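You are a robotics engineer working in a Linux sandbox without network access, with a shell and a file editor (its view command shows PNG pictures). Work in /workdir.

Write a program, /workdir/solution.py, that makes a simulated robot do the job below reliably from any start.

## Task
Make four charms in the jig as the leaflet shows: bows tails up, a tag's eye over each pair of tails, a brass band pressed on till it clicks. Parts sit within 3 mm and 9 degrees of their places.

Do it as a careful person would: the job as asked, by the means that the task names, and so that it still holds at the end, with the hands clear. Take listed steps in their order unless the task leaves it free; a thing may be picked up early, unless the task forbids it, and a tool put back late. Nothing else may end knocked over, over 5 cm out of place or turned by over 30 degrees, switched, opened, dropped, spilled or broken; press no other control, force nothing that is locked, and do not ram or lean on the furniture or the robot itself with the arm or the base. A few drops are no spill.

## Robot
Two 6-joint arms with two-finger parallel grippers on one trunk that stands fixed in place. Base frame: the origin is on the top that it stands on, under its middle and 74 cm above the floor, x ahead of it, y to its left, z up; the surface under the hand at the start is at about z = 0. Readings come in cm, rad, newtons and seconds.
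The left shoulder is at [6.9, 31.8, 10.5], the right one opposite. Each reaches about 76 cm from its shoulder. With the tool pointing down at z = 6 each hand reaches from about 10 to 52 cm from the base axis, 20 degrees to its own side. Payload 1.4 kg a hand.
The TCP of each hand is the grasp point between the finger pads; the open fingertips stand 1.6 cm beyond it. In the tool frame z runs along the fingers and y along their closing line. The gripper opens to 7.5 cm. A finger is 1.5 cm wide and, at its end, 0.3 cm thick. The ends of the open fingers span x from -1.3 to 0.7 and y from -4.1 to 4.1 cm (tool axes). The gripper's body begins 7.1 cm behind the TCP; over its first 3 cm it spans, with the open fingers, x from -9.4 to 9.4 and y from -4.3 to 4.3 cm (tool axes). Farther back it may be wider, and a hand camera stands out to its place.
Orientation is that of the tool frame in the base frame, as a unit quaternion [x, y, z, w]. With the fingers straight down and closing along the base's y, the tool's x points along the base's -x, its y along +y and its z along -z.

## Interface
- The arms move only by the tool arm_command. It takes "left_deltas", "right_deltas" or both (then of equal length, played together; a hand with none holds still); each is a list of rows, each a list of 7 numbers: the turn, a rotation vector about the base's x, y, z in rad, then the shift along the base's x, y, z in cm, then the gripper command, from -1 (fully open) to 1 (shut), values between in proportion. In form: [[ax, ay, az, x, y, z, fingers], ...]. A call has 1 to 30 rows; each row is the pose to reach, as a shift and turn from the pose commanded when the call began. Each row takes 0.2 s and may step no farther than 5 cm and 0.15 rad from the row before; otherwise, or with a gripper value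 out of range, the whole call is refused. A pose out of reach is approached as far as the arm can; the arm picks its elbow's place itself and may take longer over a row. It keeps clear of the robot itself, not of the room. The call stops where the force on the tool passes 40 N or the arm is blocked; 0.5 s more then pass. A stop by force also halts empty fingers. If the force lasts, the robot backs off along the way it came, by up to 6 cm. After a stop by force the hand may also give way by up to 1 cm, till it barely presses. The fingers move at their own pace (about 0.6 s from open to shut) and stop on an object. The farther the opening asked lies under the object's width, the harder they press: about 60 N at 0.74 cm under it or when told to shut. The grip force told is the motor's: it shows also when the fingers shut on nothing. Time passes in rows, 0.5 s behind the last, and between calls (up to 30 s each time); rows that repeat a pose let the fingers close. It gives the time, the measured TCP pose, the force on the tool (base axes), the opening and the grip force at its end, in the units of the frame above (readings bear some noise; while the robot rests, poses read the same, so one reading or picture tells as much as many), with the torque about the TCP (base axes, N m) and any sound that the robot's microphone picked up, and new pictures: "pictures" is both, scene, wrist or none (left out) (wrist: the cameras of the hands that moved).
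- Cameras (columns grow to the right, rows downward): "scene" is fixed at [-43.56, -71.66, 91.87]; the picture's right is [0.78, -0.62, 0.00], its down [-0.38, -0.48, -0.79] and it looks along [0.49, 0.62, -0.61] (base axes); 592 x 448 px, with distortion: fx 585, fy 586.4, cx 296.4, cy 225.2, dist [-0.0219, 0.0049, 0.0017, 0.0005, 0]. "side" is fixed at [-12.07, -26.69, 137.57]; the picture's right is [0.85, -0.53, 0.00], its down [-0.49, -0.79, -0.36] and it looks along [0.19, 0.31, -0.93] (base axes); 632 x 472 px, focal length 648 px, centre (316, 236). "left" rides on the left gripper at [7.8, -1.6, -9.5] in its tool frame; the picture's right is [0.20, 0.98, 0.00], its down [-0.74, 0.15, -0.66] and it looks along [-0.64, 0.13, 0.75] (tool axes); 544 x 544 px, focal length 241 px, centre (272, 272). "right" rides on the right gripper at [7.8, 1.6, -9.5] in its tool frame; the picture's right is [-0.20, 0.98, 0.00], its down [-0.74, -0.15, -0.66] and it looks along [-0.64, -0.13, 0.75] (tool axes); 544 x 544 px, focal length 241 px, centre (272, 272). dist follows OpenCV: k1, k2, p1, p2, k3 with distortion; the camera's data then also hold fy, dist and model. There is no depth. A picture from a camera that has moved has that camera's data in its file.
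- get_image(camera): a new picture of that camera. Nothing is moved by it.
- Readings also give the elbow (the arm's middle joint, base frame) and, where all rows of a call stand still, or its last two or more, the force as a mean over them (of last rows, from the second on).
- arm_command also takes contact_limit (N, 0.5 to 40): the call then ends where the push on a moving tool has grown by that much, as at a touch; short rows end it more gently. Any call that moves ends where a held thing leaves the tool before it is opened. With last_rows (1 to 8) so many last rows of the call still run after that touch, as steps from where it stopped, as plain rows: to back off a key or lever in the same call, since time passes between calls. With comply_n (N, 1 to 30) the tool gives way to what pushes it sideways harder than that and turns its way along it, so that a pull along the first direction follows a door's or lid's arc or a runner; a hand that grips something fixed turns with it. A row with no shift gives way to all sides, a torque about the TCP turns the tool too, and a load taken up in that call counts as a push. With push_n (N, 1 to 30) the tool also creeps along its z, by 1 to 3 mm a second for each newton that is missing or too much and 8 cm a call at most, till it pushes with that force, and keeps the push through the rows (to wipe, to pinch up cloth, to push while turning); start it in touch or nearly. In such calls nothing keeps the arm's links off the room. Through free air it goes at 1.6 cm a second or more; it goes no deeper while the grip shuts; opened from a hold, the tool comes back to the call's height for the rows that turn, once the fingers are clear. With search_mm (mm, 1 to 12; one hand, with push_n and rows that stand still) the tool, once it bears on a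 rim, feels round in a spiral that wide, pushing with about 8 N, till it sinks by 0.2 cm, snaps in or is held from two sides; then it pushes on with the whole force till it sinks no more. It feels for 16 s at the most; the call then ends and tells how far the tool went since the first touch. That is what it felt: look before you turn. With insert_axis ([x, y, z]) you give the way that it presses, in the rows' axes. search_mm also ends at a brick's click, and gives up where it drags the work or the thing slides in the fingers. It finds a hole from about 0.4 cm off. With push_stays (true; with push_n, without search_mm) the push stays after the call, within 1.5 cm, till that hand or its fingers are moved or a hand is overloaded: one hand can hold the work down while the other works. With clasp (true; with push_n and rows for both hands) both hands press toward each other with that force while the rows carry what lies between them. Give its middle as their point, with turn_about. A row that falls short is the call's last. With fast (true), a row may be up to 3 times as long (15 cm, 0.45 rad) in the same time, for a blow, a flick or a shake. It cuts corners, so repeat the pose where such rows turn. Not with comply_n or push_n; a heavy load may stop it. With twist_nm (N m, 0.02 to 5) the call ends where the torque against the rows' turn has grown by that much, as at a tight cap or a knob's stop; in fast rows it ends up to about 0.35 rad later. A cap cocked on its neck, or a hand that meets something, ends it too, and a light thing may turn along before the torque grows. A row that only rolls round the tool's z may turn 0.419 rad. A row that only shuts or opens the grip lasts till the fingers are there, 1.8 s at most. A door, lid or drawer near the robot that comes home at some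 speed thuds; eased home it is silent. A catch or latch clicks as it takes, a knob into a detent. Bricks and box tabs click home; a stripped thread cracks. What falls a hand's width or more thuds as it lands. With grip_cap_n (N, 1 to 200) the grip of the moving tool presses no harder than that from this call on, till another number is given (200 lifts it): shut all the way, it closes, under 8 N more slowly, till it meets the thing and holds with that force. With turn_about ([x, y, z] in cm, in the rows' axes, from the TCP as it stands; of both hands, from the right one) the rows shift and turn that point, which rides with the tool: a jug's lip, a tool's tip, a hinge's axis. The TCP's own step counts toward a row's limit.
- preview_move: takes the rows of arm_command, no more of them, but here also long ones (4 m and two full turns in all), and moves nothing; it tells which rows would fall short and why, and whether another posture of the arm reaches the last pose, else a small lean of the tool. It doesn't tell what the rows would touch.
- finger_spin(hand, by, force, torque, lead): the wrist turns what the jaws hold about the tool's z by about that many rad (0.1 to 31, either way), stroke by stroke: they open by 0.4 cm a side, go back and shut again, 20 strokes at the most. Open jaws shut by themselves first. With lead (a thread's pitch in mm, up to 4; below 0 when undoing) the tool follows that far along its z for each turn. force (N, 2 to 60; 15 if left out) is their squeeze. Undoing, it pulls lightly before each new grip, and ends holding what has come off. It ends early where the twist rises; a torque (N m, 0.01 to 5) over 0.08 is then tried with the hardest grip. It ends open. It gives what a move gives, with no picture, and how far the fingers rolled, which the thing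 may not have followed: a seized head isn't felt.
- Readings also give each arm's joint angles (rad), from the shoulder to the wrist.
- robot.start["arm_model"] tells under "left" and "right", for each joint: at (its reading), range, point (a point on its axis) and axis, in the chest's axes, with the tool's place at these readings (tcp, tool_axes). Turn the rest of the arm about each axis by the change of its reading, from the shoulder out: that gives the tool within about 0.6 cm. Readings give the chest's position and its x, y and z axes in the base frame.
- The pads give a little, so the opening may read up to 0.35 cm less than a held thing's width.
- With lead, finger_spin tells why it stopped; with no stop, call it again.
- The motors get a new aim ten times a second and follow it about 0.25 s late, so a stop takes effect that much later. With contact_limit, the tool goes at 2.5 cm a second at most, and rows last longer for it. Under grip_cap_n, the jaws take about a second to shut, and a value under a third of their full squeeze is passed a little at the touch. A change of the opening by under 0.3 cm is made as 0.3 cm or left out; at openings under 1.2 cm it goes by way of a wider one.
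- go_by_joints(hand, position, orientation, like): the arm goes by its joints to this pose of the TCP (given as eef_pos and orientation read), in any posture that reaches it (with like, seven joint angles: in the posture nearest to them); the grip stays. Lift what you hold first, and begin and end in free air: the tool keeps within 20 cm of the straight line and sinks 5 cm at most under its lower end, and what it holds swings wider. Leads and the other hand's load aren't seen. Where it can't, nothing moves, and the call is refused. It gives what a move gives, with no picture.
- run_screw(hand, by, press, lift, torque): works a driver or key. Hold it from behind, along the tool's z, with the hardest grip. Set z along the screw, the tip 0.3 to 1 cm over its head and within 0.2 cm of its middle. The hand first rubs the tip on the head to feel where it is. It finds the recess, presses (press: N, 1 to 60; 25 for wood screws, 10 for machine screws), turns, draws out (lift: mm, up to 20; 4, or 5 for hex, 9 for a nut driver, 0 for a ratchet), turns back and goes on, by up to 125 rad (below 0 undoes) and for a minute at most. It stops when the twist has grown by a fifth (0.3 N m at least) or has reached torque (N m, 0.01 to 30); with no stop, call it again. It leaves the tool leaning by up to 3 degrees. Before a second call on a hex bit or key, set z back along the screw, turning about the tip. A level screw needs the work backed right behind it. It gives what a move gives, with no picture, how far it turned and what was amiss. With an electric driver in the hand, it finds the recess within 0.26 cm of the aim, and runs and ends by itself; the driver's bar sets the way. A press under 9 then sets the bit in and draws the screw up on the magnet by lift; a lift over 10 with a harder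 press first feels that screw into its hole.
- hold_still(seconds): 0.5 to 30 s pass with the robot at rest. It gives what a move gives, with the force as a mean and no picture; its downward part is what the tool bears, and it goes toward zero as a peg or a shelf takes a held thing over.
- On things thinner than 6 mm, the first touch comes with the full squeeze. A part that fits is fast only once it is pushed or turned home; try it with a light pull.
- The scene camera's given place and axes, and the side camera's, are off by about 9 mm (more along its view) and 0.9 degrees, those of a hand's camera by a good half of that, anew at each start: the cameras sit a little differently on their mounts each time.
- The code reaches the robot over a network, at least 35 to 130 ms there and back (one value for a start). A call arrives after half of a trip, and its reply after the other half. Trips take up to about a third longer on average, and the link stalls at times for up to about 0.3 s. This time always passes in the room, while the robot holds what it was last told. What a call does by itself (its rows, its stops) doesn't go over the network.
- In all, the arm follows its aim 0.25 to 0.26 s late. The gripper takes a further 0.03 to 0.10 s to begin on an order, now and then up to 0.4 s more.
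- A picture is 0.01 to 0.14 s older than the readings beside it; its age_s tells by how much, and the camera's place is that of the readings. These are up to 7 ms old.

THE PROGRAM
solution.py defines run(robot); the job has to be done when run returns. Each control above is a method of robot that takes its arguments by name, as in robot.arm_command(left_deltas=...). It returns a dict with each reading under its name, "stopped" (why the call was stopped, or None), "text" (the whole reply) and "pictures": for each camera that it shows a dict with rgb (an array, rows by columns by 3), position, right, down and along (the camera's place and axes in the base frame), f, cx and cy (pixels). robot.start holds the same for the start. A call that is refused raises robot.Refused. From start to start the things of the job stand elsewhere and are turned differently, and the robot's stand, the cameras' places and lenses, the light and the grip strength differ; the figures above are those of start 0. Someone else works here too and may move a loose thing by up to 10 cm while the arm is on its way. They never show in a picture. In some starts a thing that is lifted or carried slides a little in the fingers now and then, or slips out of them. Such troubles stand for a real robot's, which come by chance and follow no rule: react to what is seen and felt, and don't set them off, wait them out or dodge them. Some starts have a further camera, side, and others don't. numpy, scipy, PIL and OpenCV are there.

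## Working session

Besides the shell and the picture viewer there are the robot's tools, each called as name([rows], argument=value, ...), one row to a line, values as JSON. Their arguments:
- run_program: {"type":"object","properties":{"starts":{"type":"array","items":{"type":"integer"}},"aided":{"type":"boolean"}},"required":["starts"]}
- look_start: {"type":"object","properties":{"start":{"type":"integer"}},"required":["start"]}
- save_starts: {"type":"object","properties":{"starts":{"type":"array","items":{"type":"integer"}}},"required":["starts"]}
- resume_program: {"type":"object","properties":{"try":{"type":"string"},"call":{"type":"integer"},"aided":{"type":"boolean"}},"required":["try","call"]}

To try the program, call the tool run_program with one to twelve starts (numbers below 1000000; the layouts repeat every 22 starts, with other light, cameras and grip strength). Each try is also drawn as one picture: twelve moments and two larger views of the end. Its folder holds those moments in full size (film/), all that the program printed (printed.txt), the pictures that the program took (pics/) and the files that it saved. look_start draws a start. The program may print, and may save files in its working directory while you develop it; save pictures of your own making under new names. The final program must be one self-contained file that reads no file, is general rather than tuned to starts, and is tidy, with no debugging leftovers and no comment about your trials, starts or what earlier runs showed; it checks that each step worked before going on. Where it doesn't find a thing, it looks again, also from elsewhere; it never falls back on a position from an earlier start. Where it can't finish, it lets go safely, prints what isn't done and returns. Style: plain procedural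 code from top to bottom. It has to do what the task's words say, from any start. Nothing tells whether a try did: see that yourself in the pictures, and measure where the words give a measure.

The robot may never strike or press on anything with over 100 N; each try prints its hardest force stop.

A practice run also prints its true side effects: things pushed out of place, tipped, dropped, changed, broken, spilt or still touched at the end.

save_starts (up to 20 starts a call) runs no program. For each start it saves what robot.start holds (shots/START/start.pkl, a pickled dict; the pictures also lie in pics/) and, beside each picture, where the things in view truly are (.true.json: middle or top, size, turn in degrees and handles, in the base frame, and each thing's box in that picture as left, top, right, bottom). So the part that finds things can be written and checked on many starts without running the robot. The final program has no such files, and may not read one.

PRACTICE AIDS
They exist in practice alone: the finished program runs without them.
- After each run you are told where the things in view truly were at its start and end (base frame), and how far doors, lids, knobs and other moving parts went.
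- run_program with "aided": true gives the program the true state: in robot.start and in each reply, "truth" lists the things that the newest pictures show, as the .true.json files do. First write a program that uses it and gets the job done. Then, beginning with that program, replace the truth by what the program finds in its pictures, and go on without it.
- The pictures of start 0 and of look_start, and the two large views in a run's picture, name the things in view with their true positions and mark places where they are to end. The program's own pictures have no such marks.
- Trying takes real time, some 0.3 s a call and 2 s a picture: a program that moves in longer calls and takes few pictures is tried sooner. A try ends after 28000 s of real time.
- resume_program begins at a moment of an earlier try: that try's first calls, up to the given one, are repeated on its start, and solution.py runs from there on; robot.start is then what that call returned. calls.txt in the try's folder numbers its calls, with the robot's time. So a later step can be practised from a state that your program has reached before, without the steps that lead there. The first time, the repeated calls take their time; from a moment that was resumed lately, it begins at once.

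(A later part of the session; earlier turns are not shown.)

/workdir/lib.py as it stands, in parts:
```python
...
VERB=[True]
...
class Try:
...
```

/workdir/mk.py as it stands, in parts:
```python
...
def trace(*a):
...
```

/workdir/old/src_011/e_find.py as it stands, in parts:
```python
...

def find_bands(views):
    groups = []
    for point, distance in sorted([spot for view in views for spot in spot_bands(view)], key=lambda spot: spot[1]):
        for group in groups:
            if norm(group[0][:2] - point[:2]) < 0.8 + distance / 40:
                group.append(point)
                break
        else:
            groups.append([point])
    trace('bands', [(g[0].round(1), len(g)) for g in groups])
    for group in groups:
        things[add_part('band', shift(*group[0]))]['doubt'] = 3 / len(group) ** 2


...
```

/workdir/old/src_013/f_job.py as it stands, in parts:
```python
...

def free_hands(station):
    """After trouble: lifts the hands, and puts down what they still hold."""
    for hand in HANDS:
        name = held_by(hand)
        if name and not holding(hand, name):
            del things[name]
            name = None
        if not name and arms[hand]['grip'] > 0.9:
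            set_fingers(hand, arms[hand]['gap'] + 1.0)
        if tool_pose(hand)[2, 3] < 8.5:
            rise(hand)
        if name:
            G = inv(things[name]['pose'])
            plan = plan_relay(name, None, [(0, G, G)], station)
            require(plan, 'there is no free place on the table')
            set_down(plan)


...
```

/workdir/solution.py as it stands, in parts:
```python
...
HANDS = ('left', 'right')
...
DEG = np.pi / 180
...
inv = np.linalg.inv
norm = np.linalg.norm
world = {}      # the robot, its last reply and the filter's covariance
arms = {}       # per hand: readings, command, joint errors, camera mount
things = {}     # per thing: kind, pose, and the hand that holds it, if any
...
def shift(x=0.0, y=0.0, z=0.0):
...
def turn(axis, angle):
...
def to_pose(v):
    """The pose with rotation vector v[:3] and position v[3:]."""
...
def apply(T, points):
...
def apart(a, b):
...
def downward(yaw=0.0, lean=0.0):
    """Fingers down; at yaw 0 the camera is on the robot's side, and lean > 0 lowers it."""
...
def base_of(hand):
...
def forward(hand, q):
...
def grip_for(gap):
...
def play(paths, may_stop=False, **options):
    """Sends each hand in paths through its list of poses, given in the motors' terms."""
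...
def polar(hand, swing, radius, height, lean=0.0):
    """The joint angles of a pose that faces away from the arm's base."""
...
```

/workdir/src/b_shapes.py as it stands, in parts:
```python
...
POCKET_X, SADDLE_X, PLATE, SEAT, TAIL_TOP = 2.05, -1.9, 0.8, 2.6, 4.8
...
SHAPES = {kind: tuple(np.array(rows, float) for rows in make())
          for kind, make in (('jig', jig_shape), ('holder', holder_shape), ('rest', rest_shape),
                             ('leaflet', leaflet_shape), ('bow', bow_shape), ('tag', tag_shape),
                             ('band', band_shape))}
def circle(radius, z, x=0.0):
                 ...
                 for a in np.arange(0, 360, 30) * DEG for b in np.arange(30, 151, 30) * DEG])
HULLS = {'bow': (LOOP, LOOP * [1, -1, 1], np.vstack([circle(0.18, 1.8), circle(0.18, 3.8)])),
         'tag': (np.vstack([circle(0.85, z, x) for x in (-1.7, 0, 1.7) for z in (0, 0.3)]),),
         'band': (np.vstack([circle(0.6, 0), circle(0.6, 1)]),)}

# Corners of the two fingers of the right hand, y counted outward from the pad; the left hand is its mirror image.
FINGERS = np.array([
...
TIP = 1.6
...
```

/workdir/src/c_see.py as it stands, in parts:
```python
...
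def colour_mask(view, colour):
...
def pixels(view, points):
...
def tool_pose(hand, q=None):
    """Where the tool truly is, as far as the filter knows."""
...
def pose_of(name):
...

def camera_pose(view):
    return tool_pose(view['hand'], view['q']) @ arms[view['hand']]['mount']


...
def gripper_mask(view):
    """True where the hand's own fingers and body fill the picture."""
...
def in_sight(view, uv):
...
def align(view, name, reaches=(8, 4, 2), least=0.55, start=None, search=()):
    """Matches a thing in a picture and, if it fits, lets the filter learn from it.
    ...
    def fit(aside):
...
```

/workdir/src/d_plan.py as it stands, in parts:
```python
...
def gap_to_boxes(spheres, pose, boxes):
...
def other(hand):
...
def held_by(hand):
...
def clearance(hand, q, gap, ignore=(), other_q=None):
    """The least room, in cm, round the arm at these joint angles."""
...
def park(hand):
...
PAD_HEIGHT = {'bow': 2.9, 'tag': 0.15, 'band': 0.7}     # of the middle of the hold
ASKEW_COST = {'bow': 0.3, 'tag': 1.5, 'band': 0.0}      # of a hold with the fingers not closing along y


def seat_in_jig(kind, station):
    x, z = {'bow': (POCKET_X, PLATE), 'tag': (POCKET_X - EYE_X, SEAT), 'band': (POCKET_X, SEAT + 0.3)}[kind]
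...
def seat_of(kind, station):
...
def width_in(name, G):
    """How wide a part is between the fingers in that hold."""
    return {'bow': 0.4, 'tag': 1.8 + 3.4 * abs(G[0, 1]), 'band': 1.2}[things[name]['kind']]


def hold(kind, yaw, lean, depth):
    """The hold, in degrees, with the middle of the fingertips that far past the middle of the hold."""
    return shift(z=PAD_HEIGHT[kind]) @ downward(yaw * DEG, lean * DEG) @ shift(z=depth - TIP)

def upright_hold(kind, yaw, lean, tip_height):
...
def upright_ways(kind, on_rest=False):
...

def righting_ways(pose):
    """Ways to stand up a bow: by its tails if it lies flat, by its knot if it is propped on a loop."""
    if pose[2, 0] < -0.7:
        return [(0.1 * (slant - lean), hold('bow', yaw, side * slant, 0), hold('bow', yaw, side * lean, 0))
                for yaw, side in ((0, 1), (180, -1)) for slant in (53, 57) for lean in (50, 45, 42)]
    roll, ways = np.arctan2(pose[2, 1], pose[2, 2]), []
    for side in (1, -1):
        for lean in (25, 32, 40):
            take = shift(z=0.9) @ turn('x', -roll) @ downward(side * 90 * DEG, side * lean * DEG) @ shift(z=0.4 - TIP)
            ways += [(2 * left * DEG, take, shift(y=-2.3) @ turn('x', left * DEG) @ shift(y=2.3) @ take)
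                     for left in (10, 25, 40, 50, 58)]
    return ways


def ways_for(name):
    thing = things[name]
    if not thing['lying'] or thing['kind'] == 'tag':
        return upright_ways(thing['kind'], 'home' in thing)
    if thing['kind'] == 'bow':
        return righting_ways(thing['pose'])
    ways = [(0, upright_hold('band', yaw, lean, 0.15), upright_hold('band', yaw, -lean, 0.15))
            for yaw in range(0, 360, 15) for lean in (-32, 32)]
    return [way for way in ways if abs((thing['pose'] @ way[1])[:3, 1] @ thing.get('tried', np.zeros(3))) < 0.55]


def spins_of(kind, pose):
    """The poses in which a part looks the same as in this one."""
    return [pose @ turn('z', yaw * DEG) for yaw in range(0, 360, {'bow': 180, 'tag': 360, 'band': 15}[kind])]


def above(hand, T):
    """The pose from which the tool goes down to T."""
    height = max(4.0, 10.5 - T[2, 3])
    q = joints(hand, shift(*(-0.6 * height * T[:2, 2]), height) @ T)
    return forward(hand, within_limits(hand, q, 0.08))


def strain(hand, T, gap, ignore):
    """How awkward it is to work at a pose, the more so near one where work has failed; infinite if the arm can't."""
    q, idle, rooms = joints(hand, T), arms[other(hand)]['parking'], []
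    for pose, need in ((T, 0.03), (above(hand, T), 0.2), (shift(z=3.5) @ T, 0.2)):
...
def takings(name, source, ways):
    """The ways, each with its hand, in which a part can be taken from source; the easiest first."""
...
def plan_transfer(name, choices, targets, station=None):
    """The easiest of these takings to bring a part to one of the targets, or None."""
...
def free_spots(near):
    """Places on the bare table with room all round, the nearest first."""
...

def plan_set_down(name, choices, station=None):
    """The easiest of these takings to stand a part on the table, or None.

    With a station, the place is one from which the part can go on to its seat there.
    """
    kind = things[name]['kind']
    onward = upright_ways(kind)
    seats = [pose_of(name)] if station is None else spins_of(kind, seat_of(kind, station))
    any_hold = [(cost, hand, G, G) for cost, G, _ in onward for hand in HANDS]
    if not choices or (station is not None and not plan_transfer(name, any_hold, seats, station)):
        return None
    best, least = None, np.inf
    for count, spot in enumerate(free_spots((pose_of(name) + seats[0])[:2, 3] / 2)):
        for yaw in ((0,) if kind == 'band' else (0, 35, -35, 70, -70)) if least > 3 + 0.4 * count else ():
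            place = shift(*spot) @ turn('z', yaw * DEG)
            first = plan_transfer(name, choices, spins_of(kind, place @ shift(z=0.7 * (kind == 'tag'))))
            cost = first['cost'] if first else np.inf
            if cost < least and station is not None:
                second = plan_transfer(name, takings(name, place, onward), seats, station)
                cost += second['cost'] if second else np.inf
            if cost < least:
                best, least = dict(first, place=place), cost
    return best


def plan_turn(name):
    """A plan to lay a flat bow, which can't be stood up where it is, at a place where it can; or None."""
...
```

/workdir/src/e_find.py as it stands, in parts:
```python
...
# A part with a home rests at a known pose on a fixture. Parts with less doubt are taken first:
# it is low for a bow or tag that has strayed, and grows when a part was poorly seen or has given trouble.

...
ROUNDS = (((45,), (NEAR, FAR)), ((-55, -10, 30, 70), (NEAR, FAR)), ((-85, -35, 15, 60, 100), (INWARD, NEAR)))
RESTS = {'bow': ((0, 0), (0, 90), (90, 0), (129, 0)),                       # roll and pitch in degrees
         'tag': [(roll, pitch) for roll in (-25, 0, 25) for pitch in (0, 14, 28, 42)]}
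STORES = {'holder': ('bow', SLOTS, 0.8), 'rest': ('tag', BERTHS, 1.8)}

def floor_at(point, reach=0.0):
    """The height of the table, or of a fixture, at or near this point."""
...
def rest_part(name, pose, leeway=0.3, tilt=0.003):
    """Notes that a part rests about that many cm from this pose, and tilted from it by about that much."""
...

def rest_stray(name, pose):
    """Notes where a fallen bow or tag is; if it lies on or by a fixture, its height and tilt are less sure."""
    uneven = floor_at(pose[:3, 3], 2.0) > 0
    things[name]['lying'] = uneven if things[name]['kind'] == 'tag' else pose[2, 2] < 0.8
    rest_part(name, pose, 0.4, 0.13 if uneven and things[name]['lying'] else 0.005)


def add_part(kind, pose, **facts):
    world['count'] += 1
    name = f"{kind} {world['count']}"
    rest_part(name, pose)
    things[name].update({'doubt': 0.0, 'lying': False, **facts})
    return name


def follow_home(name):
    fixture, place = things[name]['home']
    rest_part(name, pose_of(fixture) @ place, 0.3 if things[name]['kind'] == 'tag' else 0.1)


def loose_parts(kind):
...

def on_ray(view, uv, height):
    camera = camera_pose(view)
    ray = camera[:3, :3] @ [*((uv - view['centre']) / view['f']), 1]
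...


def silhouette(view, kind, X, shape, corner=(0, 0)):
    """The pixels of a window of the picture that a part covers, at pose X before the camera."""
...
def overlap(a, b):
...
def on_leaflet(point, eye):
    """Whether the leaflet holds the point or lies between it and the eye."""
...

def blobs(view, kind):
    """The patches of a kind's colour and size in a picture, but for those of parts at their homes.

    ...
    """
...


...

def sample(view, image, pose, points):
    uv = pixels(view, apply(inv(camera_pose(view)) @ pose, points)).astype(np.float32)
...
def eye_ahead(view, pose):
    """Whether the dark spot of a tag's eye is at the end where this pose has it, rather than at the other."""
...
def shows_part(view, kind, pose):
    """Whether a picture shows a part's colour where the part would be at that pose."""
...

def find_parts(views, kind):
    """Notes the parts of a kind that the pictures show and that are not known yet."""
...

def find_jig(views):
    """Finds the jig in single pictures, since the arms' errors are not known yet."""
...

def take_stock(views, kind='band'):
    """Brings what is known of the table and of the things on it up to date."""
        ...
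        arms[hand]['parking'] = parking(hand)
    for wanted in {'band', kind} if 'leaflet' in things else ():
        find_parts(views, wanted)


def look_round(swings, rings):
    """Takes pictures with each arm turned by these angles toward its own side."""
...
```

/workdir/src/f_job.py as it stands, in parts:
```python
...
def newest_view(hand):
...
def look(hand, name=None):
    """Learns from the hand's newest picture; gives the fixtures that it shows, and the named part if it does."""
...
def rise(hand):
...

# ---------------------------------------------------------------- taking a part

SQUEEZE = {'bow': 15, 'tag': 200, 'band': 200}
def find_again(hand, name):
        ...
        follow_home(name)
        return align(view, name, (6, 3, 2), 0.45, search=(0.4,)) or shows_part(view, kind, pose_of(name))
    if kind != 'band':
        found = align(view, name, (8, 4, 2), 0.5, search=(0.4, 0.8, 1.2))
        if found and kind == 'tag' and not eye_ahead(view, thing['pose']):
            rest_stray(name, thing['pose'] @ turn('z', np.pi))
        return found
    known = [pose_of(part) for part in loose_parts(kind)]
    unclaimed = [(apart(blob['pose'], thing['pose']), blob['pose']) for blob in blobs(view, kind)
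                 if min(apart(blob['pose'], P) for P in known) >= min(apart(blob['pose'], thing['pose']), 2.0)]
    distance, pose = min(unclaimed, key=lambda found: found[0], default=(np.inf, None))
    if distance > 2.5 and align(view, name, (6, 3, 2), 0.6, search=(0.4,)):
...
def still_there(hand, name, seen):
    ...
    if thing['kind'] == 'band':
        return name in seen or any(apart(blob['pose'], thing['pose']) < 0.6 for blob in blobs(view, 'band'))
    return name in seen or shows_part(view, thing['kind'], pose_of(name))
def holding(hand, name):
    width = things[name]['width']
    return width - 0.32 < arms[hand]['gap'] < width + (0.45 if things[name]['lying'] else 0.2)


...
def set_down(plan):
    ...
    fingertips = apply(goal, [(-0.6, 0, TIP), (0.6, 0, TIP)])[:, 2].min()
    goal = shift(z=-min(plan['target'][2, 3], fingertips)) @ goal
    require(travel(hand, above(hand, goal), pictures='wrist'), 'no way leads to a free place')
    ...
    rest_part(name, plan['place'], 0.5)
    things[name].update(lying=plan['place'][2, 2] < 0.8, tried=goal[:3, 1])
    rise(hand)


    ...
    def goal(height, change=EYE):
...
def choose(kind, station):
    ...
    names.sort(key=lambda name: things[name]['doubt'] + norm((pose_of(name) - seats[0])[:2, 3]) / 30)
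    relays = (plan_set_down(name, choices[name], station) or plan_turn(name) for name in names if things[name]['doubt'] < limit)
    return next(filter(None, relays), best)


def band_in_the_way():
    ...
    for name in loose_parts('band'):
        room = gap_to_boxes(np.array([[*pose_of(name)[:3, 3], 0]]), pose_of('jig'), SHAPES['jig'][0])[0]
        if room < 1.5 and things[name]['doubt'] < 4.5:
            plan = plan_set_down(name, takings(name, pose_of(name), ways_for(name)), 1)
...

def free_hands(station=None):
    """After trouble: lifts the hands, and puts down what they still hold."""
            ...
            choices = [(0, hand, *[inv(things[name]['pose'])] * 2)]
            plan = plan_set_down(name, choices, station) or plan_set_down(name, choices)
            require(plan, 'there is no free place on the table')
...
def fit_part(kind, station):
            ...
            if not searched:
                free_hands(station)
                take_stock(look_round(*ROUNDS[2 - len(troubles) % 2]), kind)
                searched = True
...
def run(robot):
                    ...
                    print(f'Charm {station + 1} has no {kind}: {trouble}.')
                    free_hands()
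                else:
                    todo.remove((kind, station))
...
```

View /workdir/v/a.png

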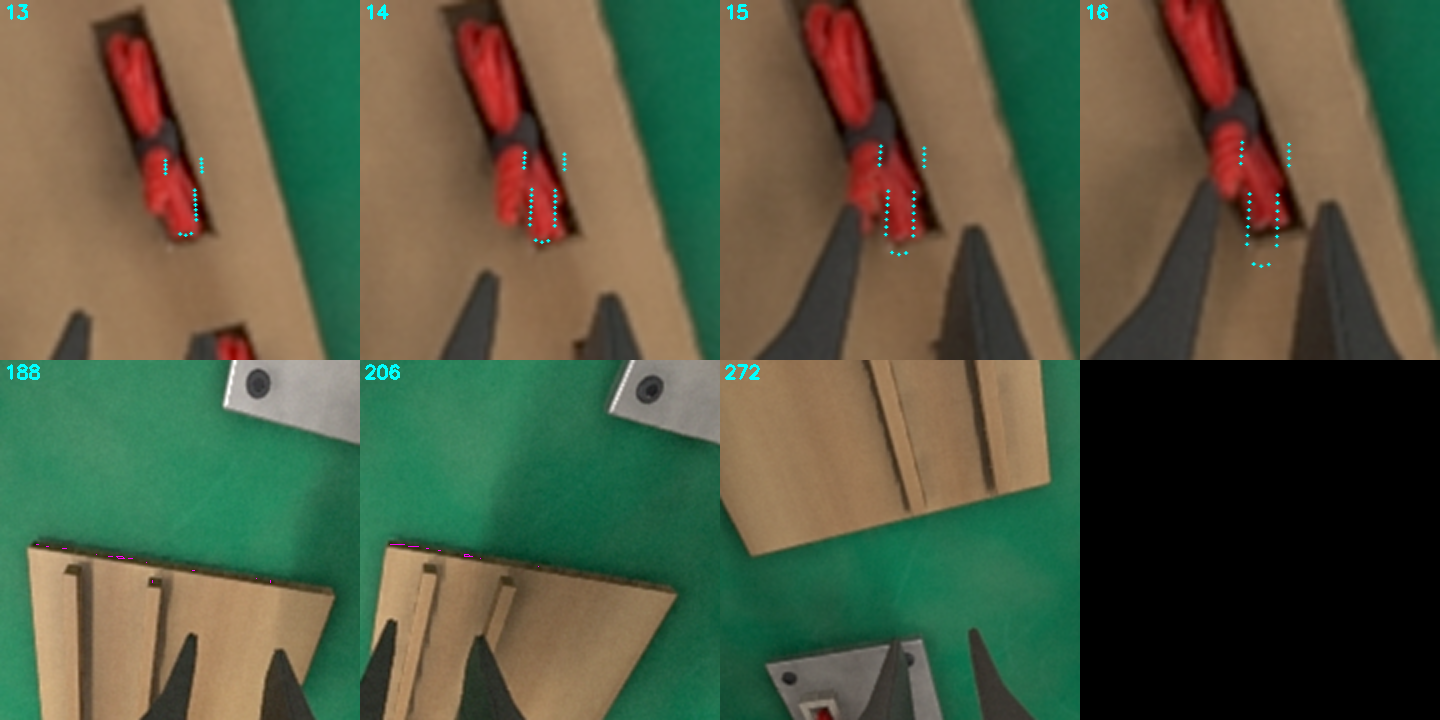

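```bash
cd /workdir; python3 - <<'EOF'
def sub(f,a,b):
    s=open(f).read(); assert s.count(a)==1,(f,a,s.count(a)); open(f,'w').write(s.replace(a,b))
def cut(f,a,b,new):
    s=open(f).read(); i=s.index(a); j=s.index(b,i) if b else len(s); open(f,'w').write(s[:i]+new+s[j:])
B='src/b_shapes.py'; C='src/c_see.py'; E='src/e_find.py'; F='src/f_job.py'; D='src/d_plan.py'
# shapes
sub(B,"""         'band': (np.vstack([circle(0.6, 0), circle(0.6, 1)]),)}
""","""         'band': (np.vstack([circle(0.6, 0), circle(0.6, 1)]),)}
SKINS = {kind: np.vstack(hulls) for kind, hulls in HULLS.items()}
""")
sub(B,"np.vstack([circle(0.18, 1.8), circle(0.18, 3.8)])),","np.vstack([circle(0.18, z) for z in (1.8, 2.5, 3.2, 3.8)])),")
sub(B,"for x in (-1.7, 0, 1.7) for z in (0, 0.3)]),),","for x in (-1.7, -0.6, 0.6, 1.7) for z in (0, 0.3)]),),")
sub(C,"""def camera_pose(view):
    return tool_pose(view['hand'], view['q']) @ arms[view['hand']]['mount']
""","""def camera_pose(view):
    return view['camera'] if 'camera' in view else tool_pose(view['hand'], view['q']) @ arms[view['hand']]['mount']
""")
# planning
sub(D,"""    \"\"\"How wide a part is between the fingers in that hold.\"\"\"
    return {'bow': 0.4, 'tag': 1.8 + 3.4 * abs(G[0, 1]), 'band': 1.2}[things[name]['kind']]
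""","""    \"\"\"How wide a part is between the fingers in that hold.\"\"\"
    kind = things[name]['kind']
    if kind == 'band' or not things[name]['lying']:
        return {'bow': 0.4, 'tag': 1.8 + 3.4 * abs(G[0, 1]), 'band': 1.2}[kind]
    x, y, z = apply(inv(G), SKINS[kind]).T
    return 2 * abs(y[(z < TIP + 0.2) & (x < 0.8) & (x > 0.8 * (z - TIP - 1))]).max(initial=0.2)
""")
cut(D,"def righting_ways","def spins_of",'''def righting_ways(pose):
    """Ways to stand up a bow: by its tails if it leans or lies flat, by its knot if it is propped on a loop."""
    if pose[2, 2] > 0.6:
        return upright_ways('bow')
    if pose[2, 0] < -0.9:
        return [(0.1 * (slant - lean), hold('bow', yaw, side * slant, 0), hold('bow', yaw, side * lean, 0))
                for yaw, side in ((0, 1), (180, -1)) for slant in (53, 57) for lean in (50, 45, 42)]
    roll, ways = np.arctan2(pose[2, 1], pose[2, 2]), []
    for side in (1, -1) if pose[2, 0] > -0.15 else ():
        for lean in (25, 32, 40):
            take = shift(z=0.9) @ turn('x', -roll) @ downward(side * 90 * DEG, side * lean * DEG) @ shift(z=0.4 - TIP)
            ways += [(2 * left * DEG, take, shift(y=-2.3) @ turn('x', left * DEG) @ shift(y=2.3) @ take)
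                     for left in (10, 25, 40, 50, 58)]
    return ways


def ways_for(name):
    """The ways to take a part such that it can be put down upright."""
    thing = things[name]
    if not thing['lying']:
        return upright_ways(thing['kind'], 'home' in thing)
    if thing['kind'] != 'band':
        return righting_ways(thing['pose']) if thing['kind'] == 'bow' else []
    ways = [(0, upright_hold('band', yaw, lean, 0.15), upright_hold('band', yaw, -lean, 0.15))
            for yaw in range(0, 360, 15) for lean in (-32, 32)]
    return [way for way in ways if abs((thing['pose'] @ way[1])[:3, 1] @ thing.get('tried', np.zeros(3))) < 0.55]


def pinches(name):
    """Ways to pinch a bow or tag from above, however it lies; the narrow and deep ones cost least."""
    pose, ways = pose_of(name), []
    for spot in apply(pose, PINCH_SPOTS[things[name]['kind']]):
        holds = [(lean, depth, inv(pose) @ shift(*spot) @ downward(yaw * DEG, lean * DEG) @ shift(z=depth - TIP))
                 for yaw in range(0, 360, 10) for lean in (0, 20, -20) for depth in (0.5, 0.3, 0.1, -0.1)]
        costs = [1.5 * width_in(name, G) + 4 * (0.5 - depth) + abs(lean) / 25 for lean, depth, G in holds]
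        ways += [(costs[k], holds[k][2], holds[k][2]) for k in np.argsort(costs)[:200] if width_in(name, holds[k][2]) < 2.7]
    return ways


''')
sub(D,"""ASKEW_COST = {'bow': 0.3, 'tag': 1.5, 'band': 0.0}      # of a hold with the fingers not closing along y
""","""ASKEW_COST = {'bow': 0.3, 'tag': 1.5, 'band': 0.0}      # of a hold with the fingers not closing along y
PINCH_SPOTS = {'bow': ((0, -1.4, 0.9), (0, 1.4, 0.9), (0, 0, 0.9), (0, 0, 2.7), (0, 0, 3.4)),
               'tag': [(x, 0, 0.15) for x in (-1.6, -0.8, 0, 0.8, 1.6)]}
""")
cut(D,"def plan_set_down",None,'''def plan_set_down(name, choices, station):
    """The easiest of these takings to stand a part on the table where it can go on to that station, or None."""
    kind = things[name]['kind']
    onward = upright_ways(kind)
    seats = spins_of(kind, seat_of(kind, station))
    any_hold = [(cost, hand, G, G) for cost, G, _ in onward for hand in HANDS]
    if not choices or not plan_transfer(name, any_hold, seats, station):
        return None
    best, least = None, np.inf
    for count, spot in enumerate(free_spots((pose_of(name) + seats[0])[:2, 3] / 2)):
        for yaw in ((0,) if kind == 'band' else (0, 35, -35, 70, -70)) if least > 3 + 0.4 * count else ():
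            place = shift(*spot) @ turn('z', yaw * DEG)
            first = plan_transfer(name, choices, spins_of(kind, place @ shift(z=0.7 * (kind == 'tag'))))
            if first and first['cost'] < least:
                second = plan_transfer(name, takings(name, place, onward), seats, station)
                if second and first['cost'] + second['cost'] < least:
                    best, least = dict(first, place=place), first['cost'] + second['cost']
    return best


def plan_lay_down(name, choices):
    """One of these takings to lay a part on the open table, tilted as it is; or None.

    A tilted bow is laid such that it can be stood up once it has fallen flat.
    """
    kind, pose = things[name]['kind'], pose_of(name)
    tilted = turn('z', -np.arctan2(pose[1, 2], pose[0, 2])) @ pose
    skin = apply(tilted, SKINS[kind])
    tilted = shift(*-skin.mean(0)[:2], 0.4 - skin[:, 2].min()) @ tilted
    for spot in free_spots(pose[:2, 3]) if choices else ():
        for yaw in (180, 135, -135, 90, -90, 45, -45, 0):
            place = shift(*spot) @ turn('z', yaw * DEG)
            plan = plan_transfer(name, choices[:20], [place @ tilted])
            flat = place @ shift(-1.2, 0, 0.4) @ turn('y', 90 * DEG)
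            if plan and (kind != 'bow' or pose[2, 2] > 0.95 or any(way[0] < 2.5 for way in takings(name, flat, righting_ways(flat)))):
                return dict(plan, place=place @ tilted, tumbles=True)
    return None
''')
# finding
sub(E,"""RESTS = {'bow': ((0, 0), (0, 90), (90, 0), (129, 0)),                       # roll and pitch in degrees
         'tag': [(roll, pitch) for roll in (-25, 0, 25) for pitch in (0, 14, 28, 42)]}
""","""# Roll and pitch, in degrees, in which a part can rest on the bare table, and on or against a fixture.
RESTS = {'bow': ((0, 0), (0, 90), (90, 0), (129, 0)), 'tag': ((0, 0), (90, 0))}
TILTS = {'bow': [(roll, pitch) for pitch in (0, 25, 50, 70, 90) for roll in range(-180, 180, 30 + pitch // 3)],
         'tag': [(roll, pitch) for pitch in (0, 20, 40, 60, 80) for roll in range(-90, 90, 30)]}
""")
cut(E,"def rest_stray","def add_part",'''def perched(point):
    """Whether a bow or tag with its middle at this point may lie on or against a fixture."""
    return floor_at(point, 2.7) > 0


''')
sub(E,"0.3 if things[name]['kind'] == 'tag' else 0.1)","0.3 if things[name]['kind'] == 'tag' else 0.06)")
cut(E,"def blobs","def sample",'''def new_colour(view, colour):
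    """Where a picture shows a colour, and where it could: not on the hand, nor on parts at their homes."""
    mask = np.zeros(view['light'].shape, np.uint8)
    for name, thing in things.items():
        if 'home' in thing and (thing['kind'] == 'band') == (colour == 'brass'):
            mask |= silhouette(view, thing['kind'], inv(camera_pose(view)) @ pose_of(name), mask.shape)
    margin = 9 if 'camera' in view else 17
    usable = ~gripper_mask(view) & (cv2.dilate(mask, np.ones((margin, margin))) == 0)
    return (colour_mask(view, colour) & usable).astype(np.uint8), usable


def blobs(view, colour):
    """The patches of a part's colour and size in a picture: the pose over which each lies, and its distance."""
    join, smallest, largest = (5, 0.5, 1.7) if colour == 'brass' else (13, 1.0, 4.0)
    camera = camera_pose(view)
    mask = cv2.morphologyEx(new_colour(view, colour)[0], cv2.MORPH_CLOSE, np.ones((join, join)))
    found = []
    for left, top, columns, rows, area in cv2.connectedComponentsWithStats(mask)[2][1:]:
        for level in (0, PLATE, 1.6):
            point = on_ray(view, np.array([left + (columns - 1) / 2, top + (rows - 1) / 2]), level + 0.85)
            if floor_at(point, 0.4) < level + 0.15:
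                break
        size = np.sqrt(area) * apply(inv(camera), point)[2] / view['f']
        distance = norm(point - camera[:3, 3])
        if (smallest < size < largest and distance < 60 and -8 < point[0] < 62
                and world['right edge'] < point[1] < world['left edge'] and not on_leaflet(point, camera[:3, 3])):
            found.append((shift(*point[:2], level), distance))
    return found


def sightings(views, colour):
    """The poses over which the pictures show something small of that colour, each with the number of such pictures."""
    groups = []
    for pose, distance in sorted([blob for view in views for blob in blobs(view, colour)], key=lambda blob: blob[1]):
        near = [group for group in groups if apart(group[0], pose) < (0.8 if colour == 'brass' else 2) + distance / 40]
        if near:
            near[0][1] += 1
        else:
            groups.append([pose, 1])
    trace('parts', colour, [(pose[:3, 3].round(1), count) for pose, count in groups])
    return groups


def red_windows(views, spot):
    """The red patch at this spot, cut from each picture that shows it, and the point where the rays to it meet."""
    windows, A, b = [], 0.01 * np.eye(3), 0.01 * spot
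    for view in views:
        camera, (red, usable) = camera_pose(view), new_colour(view, 'red')
        uv = pixels(view, apply(inv(camera), spot))
        corner = np.rint(np.clip(uv, 64, np.array(red.shape[::-1]) - 64)).astype(int) - 64
        window = np.s_[corner[1]:corner[1] + 128, corner[0]:corner[0] + 128]
        _, labels = cv2.connectedComponents(cv2.dilate(red[window], np.ones((15, 15))))
        at = np.argwhere(red[window])
        if len(at) > 60 and in_sight(view, uv):
            patch = red[window] * (labels == labels[tuple(at[norm(at[:, ::-1] + corner - uv, axis=1).argmin()])])
            windows.append((view, inv(camera), corner, patch, usable[window]))
            ray = on_ray(view, np.argwhere(patch).mean(0)[::-1] + corner, 0) - camera[:3, 3]
            across = np.eye(3) - np.outer(ray, ray) / (ray @ ray)
            A, b = A + across, b + across @ camera[:3, 3]
    return windows, np.linalg.solve(A, b)


def fit_stray(kind, windows, centre):
    """How well a bow or tag with its middle near centre can match these patches of red, and its pose."""
    middle, free = SKINS[kind].mean(0), perched(centre)

    def score(pose):
        return np.mean([overlap(silhouette(view, kind, X @ pose, patch.shape, corner) & usable, patch)
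                        for view, X, corner, patch, usable in windows])

    def refined(pose):
        best = score(pose)
        for size in (0.4, 0.4, 0.2, 0.2, 0.2, 0.1, 0.1, 0.05):
            for step in np.diag([0.5, 0.5, 0.5, 1, 1, 1])[slice(6) if free else slice(2, 5)] * size:
                pivot = shift(*apply(pose, middle))
                tries = [pivot @ to_pose(sign * step) @ inv(pivot) @ pose for sign in (1, -1)]
                best, pose = max([(best, pose)] + [(score(T), T) for T in tries], key=lambda fit: fit[0])
        return best, pose

    poses = [shift(*centre) @ turn('z', yaw * DEG) @ turn('y', pitch * DEG) @ turn('x', roll * DEG) @ shift(*-middle)
             for roll, pitch in (TILTS if free else RESTS)[kind] for yaw in range(0, 360, 20)]
    if not free:
        poses = [shift(z=0.12 * (kind == 'bow') - apply(pose, SKINS[kind])[:, 2].min()) @ pose for pose in poses]
    best, pose = max(map(refined, sorted(poses, key=score)[-8:]), key=lambda fit: fit[0])
    trace('stray', kind, len(windows), free, round(best, 2), apply(pose, middle), pose[2, :3])
    if pose[2, 0] > 0 and kind == 'bow':
        return best, pose @ turn('z', np.pi)
    return best, pose @ turn('x', np.pi) @ shift(z=-0.3) if pose[2, 2] < 0 and kind == 'tag' else pose


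''')
cut(E,"def find_parts","def find_jig",'''def find_bands(views):
    """Notes the bands that the pictures show and that are not known yet; shaded wood can pass for brass."""
    for pose, count in sightings(views, 'brass'):
        if all(apart(pose, pose_of(name)) > 1.6 for name in loose_parts('band')):
            on_wood = any(room_from(store, pose) < 0.8 for store in STORES if store in things)
            add_part('band', pose, doubt=3 / count ** 2 + 3.5 * on_wood + 3 * sum(apart(pose, empty) < 2 for empty in world['empty']))


''')
sub(E,"""def on_ray(""","""def room_from(fixture, pose):
    return gap_to_boxes(np.array([[*pose[:3, 3], 0]]), pose_of(fixture), SHAPES[fixture][0])[0]


def on_ray(""")
sub(E,"def take_stock(views, kind='band'):","def take_stock(views):")
sub(E,"""    for wanted in {'band', kind} if 'leaflet' in things else ():
        find_parts(views, wanted)
""","""    if 'leaflet' in things:
        find_bands(views)
""")
sub(E,"it is low for a bow or tag that has strayed","it is low for a bow or tag that has strayed")
# job
sub(F,"""# ---------------------------------------------------------------- taking a part
""",'''# ---------------------------------------------------------------- parts that have strayed

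def close_views(spot):
    """Pictures of a spot from several sides, each with the camera's pose as it was known then."""
    views = []
    for hand in sorted(HANDS, key=lambda hand: norm(spot - base_of(hand))):
        x, y, _ = spot - base_of(hand)
        swing, radius = np.arctan2(y, x), np.hypot(x, y)
        for aside, ahead in ((-10, 1), (-4, 5), (4, -1), (10, 3)) if len(views) < 3 else ():
            park(other(hand))
            arms[hand]['grip'] = grip_for(0.8)
            stands = [polar(hand, swing + aside / radius, np.clip(radius + ahead, 18, 33) - back, 10.5 + back / 2) for back in (0, 4, 8)]
            if any(clearance(hand, q, 1.0) > 1 and travel(hand, forward(hand, q), pictures='wrist') for q in stands):
                look(hand)
                views.append(dict(newest_view(hand), camera=camera_pose(newest_view(hand))))
    return views


def find_stray(pose):
    """Takes a close look at something red near this pose, and notes it if it is a bow or a tag."""
    for name in loose_parts('bow') + loose_parts('tag'):
        if 'home' not in things[name] and apart(pose_of(name), pose) < 4.5:
            del things[name]
    spot = np.array([*pose[:2, 3], floor_at(pose[:3, 3]) / 2 + 0.6])
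    windows, centre = red_windows(close_views(spot), spot)
    if len(windows) > 1:
        (score, pose), kind = max(((fit_stray(kind, windows, centre), kind) for kind in ('bow', 'tag')), key=lambda fit: fit[0][0])
        if score > 0.4:
            name = add_part(kind, pose, doubt=-8 * score, lying=perched(centre) or pose[2, 2] < 0.8, perched=perched(centre))
            rest_part(name, pose, *((0.1, 0.02) if perched(centre) else (0.4,)))


def search_again(swings, rings):
    views = look_round(swings, rings)
    take_stock(views)
    for pose, count in sightings(views, 'red'):
        if count > 1:
            find_stray(pose)


# ---------------------------------------------------------------- taking a part
''')
sub(F,"""        return align(view, name, (6, 3, 2), 0.45, search=(0.4,)) or shows_part(view, kind, pose_of(name))
    if kind != 'band':
        found = align(view, name, (8, 4, 2), 0.5, search=(0.4, 0.8, 1.2))
        if found and kind == 'tag' and not eye_ahead(view, thing['pose']):
            rest_stray(name, thing['pose'] @ turn('z', np.pi))
        return found
    known = [pose_of(part) for part in loose_parts(kind)]
    unclaimed = [(apart(blob['pose'], thing['pose']), blob['pose']) for blob in blobs(view, kind)
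                 if min(apart(blob['pose'], P) for P in known) >= min(apart(blob['pose'], thing['pose']), 2.0)]
""","""    if 'home' in thing or thing['perched']:
        return align(view, name, (6, 3, 2), 0.45, search=(0.4,) * (kind == 'tag')) or shows_part(view, kind, pose_of(name))
    if kind != 'band':
        found = align(view, name, (8, 4, 2), 0.5, search=(0.4, 0.8, 1.2))
        if found and kind == 'tag' and not thing['lying'] and not eye_ahead(view, thing['pose']):
            rest_part(name, thing['pose'] @ turn('z', np.pi))
        return found
    known = [pose_of(part) for part in loose_parts(kind)]
    unclaimed = [(apart(pose, thing['pose']), pose) for pose, _ in blobs(view, 'brass')
                 if min(apart(pose, P) for P in known) >= min(apart(pose, thing['pose']), 2.0)]
""")
sub(E,"{'doubt': 0.0, 'lying': False, **facts}","{'doubt': 0.0, 'lying': False, 'perched': False, **facts}")
sub(F,"any(apart(blob['pose'], thing['pose']) < 0.6 for blob in blobs(view, 'band'))","any(apart(pose, thing['pose']) < 0.6 for pose, _ in blobs(view, 'brass'))")
sub(F,"""    width = things[name]['width']
    return width - 0.32 < arms[hand]['gap'] < width + (0.45 if things[name]['lying'] else 0.2)
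""","""    width, gap = things[name]['width'], arms[hand]['gap']
    return 0.08 < gap < width + 0.6 if things[name]['lying'] else width - 0.32 < gap < width + 0.2
""")
sub(F,"""    goal = shift(z=-min(plan['target'][2, 3], fingertips)) @ goal""","""    goal = shift(z=-min((plan['target'] - plan['place'])[2, 3], fingertips)) @ goal""")
sub(F,"""    things[name].update(lying=plan['place'][2, 2] < 0.8, tried=goal[:3, 1])
    rise(hand)
""","""    things[name].update(lying=False, perched=False, tried=goal[:3, 1])
    rise(hand)
    if plan.get('tumbles') and things[name]['kind'] != 'band':
        find_stray(shift(*apply(plan['place'], SKINS[things[name]['kind']].mean(0))))
""")
sub(F,"""    relays = (plan_set_down(name, choices[name], station) or plan_turn(name) for name in names if things[name]['doubt'] < limit)
    return next(filter(None, relays), best)
""","""    for name in names:
        if things[name]['doubt'] < limit:
            plan = plan_set_down(name, choices[name], station)
            if not plan and kind != 'band' and things[name]['lying']:
                plan = plan_lay_down(name, takings(name, pose_of(name), pinches(name)))
            if plan:
                return plan
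    return best
""")
sub(F,"""        room = gap_to_boxes(np.array([[*pose_of(name)[:3, 3], 0]]), pose_of('jig'), SHAPES['jig'][0])[0]
        if room < 1.5 and things[name]['doubt'] < 4.5:""","""        if room_from('jig', pose_of(name)) < 1.5 and things[name]['doubt'] < 4.5:""")
sub(F,"def free_hands(station=None):","def free_hands(station):")
sub(F,"plan_set_down(name, choices, station) or plan_set_down(name, choices)","plan_set_down(name, choices, station) or plan_lay_down(name, choices)")
sub(F,"                    free_hands()\n","                    free_hands(station)\n")
sub(F,"take_stock(look_round(*ROUNDS[2 - len(troubles) % 2]), kind)","search_again(*ROUNDS[2 - len(troubles) % 2])")
EOF
cat > x_drop2.py <<'EOF'

_travel = travel
_dropped = []
def travel(hand, goal, **options):
    name = held_by(hand)
    tag = name and (things[name]['kind'], len([n for n in things if 'station' in things[n] and things[n]['kind'] == things[name]['kind']]))
    if name and tag not in _dropped and tag[0] != 'band' and room_from('jig', shift(*goal[:2, 3], 0.4)) < 0:
        _dropped.append(tag)
        rng = np.random.default_rng(int(abs(world['robot'].start['right_eef_pos'][0] * 1000 + world['robot'].start['left_eef_pos'][1] * 100)) + len(_dropped))
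        spot = shift(rng.uniform(-4.5, 1.5) + 1.5 * (tag[0] == 'tag'), rng.uniform(-3, 3), 0) @ goal
        if not _travel(hand, spot): _travel(hand, goal)
        grip = arms[hand]['grip']
        arms[hand]['grip'] = grip_for(arms[hand]['gap'] + 0.8); play({hand: [arms[hand]['aim']] * 3})
        arms[hand]['grip'] = grip; play({hand: [arms[hand]['aim']] * 3}, pictures='wrist')
        trace('DROP', name, tool_pose(hand)[:3, 3])
        raise RuntimeError('the arm was stopped')
    return _travel(hand, goal, **options)
ORDER = [('bow', 1), ('tag', 1), ('bow', 2), ('tag', 2)]
EOF
python3 mk.py x_drop2.py; python3 -m pyflakes solution.py 2>/dev/null | head
cat > g32.py <<'EOF'
import time
from tru import *
VERB[0]=False
T=Try('024_start113'); views=[]
for k in (85,86,109,110,112):
    v=T.at(k); views.append(dict(v,camera=camera_pose(v)))
T.at(86); VERB[0]=True
for n in list(things):
    things[n].setdefault('perched',False)
    if things[n]['hand']: del things[n]
for n in loose_parts('bow'):
    if 'home' not in things[n]: del things[n]
W,c=red_windows(views[:3],np.array([24.5,-10.8,1.0])); print(len(W),c)
t0=time.time(); s,P=fit_stray('bow',W,c); print(time.time()-t0, apply(P,(0,0,2)), np.degrees(np.arccos(P[2,2]))); fit_stray('tag',W,c)
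n=add_part('bow',P,lying=True,perched=True); t0=time.time()
tk=takings(n,P,ways_for(n)); print('tails',len(tk),time.time()-t0)
W_=pinches(n); tk=takings(n,P,W_); print('pinch',len(W_),len(tk),time.time()-t0)
for c_,h,G,_ in tk[:5]: print(round(c_,2),h,apply(G,(0,0,TIP)).round(2),(P@G)[:3,2].round(2),round(width_in(n,G),2))
p=plan_lay_down(n,tk); print(p and (p['cost'],p['place'].round(2)),time.time()-t0)
EOF
python3 g32.py | cut -c1-200 | head -30
```

```text
3 [ 24.844 -10.914   1.191]
stray bow 3 True 0.78 [ 24.844 -11.014   0.741] [-0.205  0.133 -0.97 ]
0.2680814266204834 [ 24.728 -11.082   0.208] 165.8584140649085
stray tag 3 True 0.64 [ 24.894 -11.014   1.591] [-0.586 -0.567  0.579]
tails 0 1.8835067749023438e-05
pinch 853 0 1.1843085289001465
None 1.1843812465667725
```

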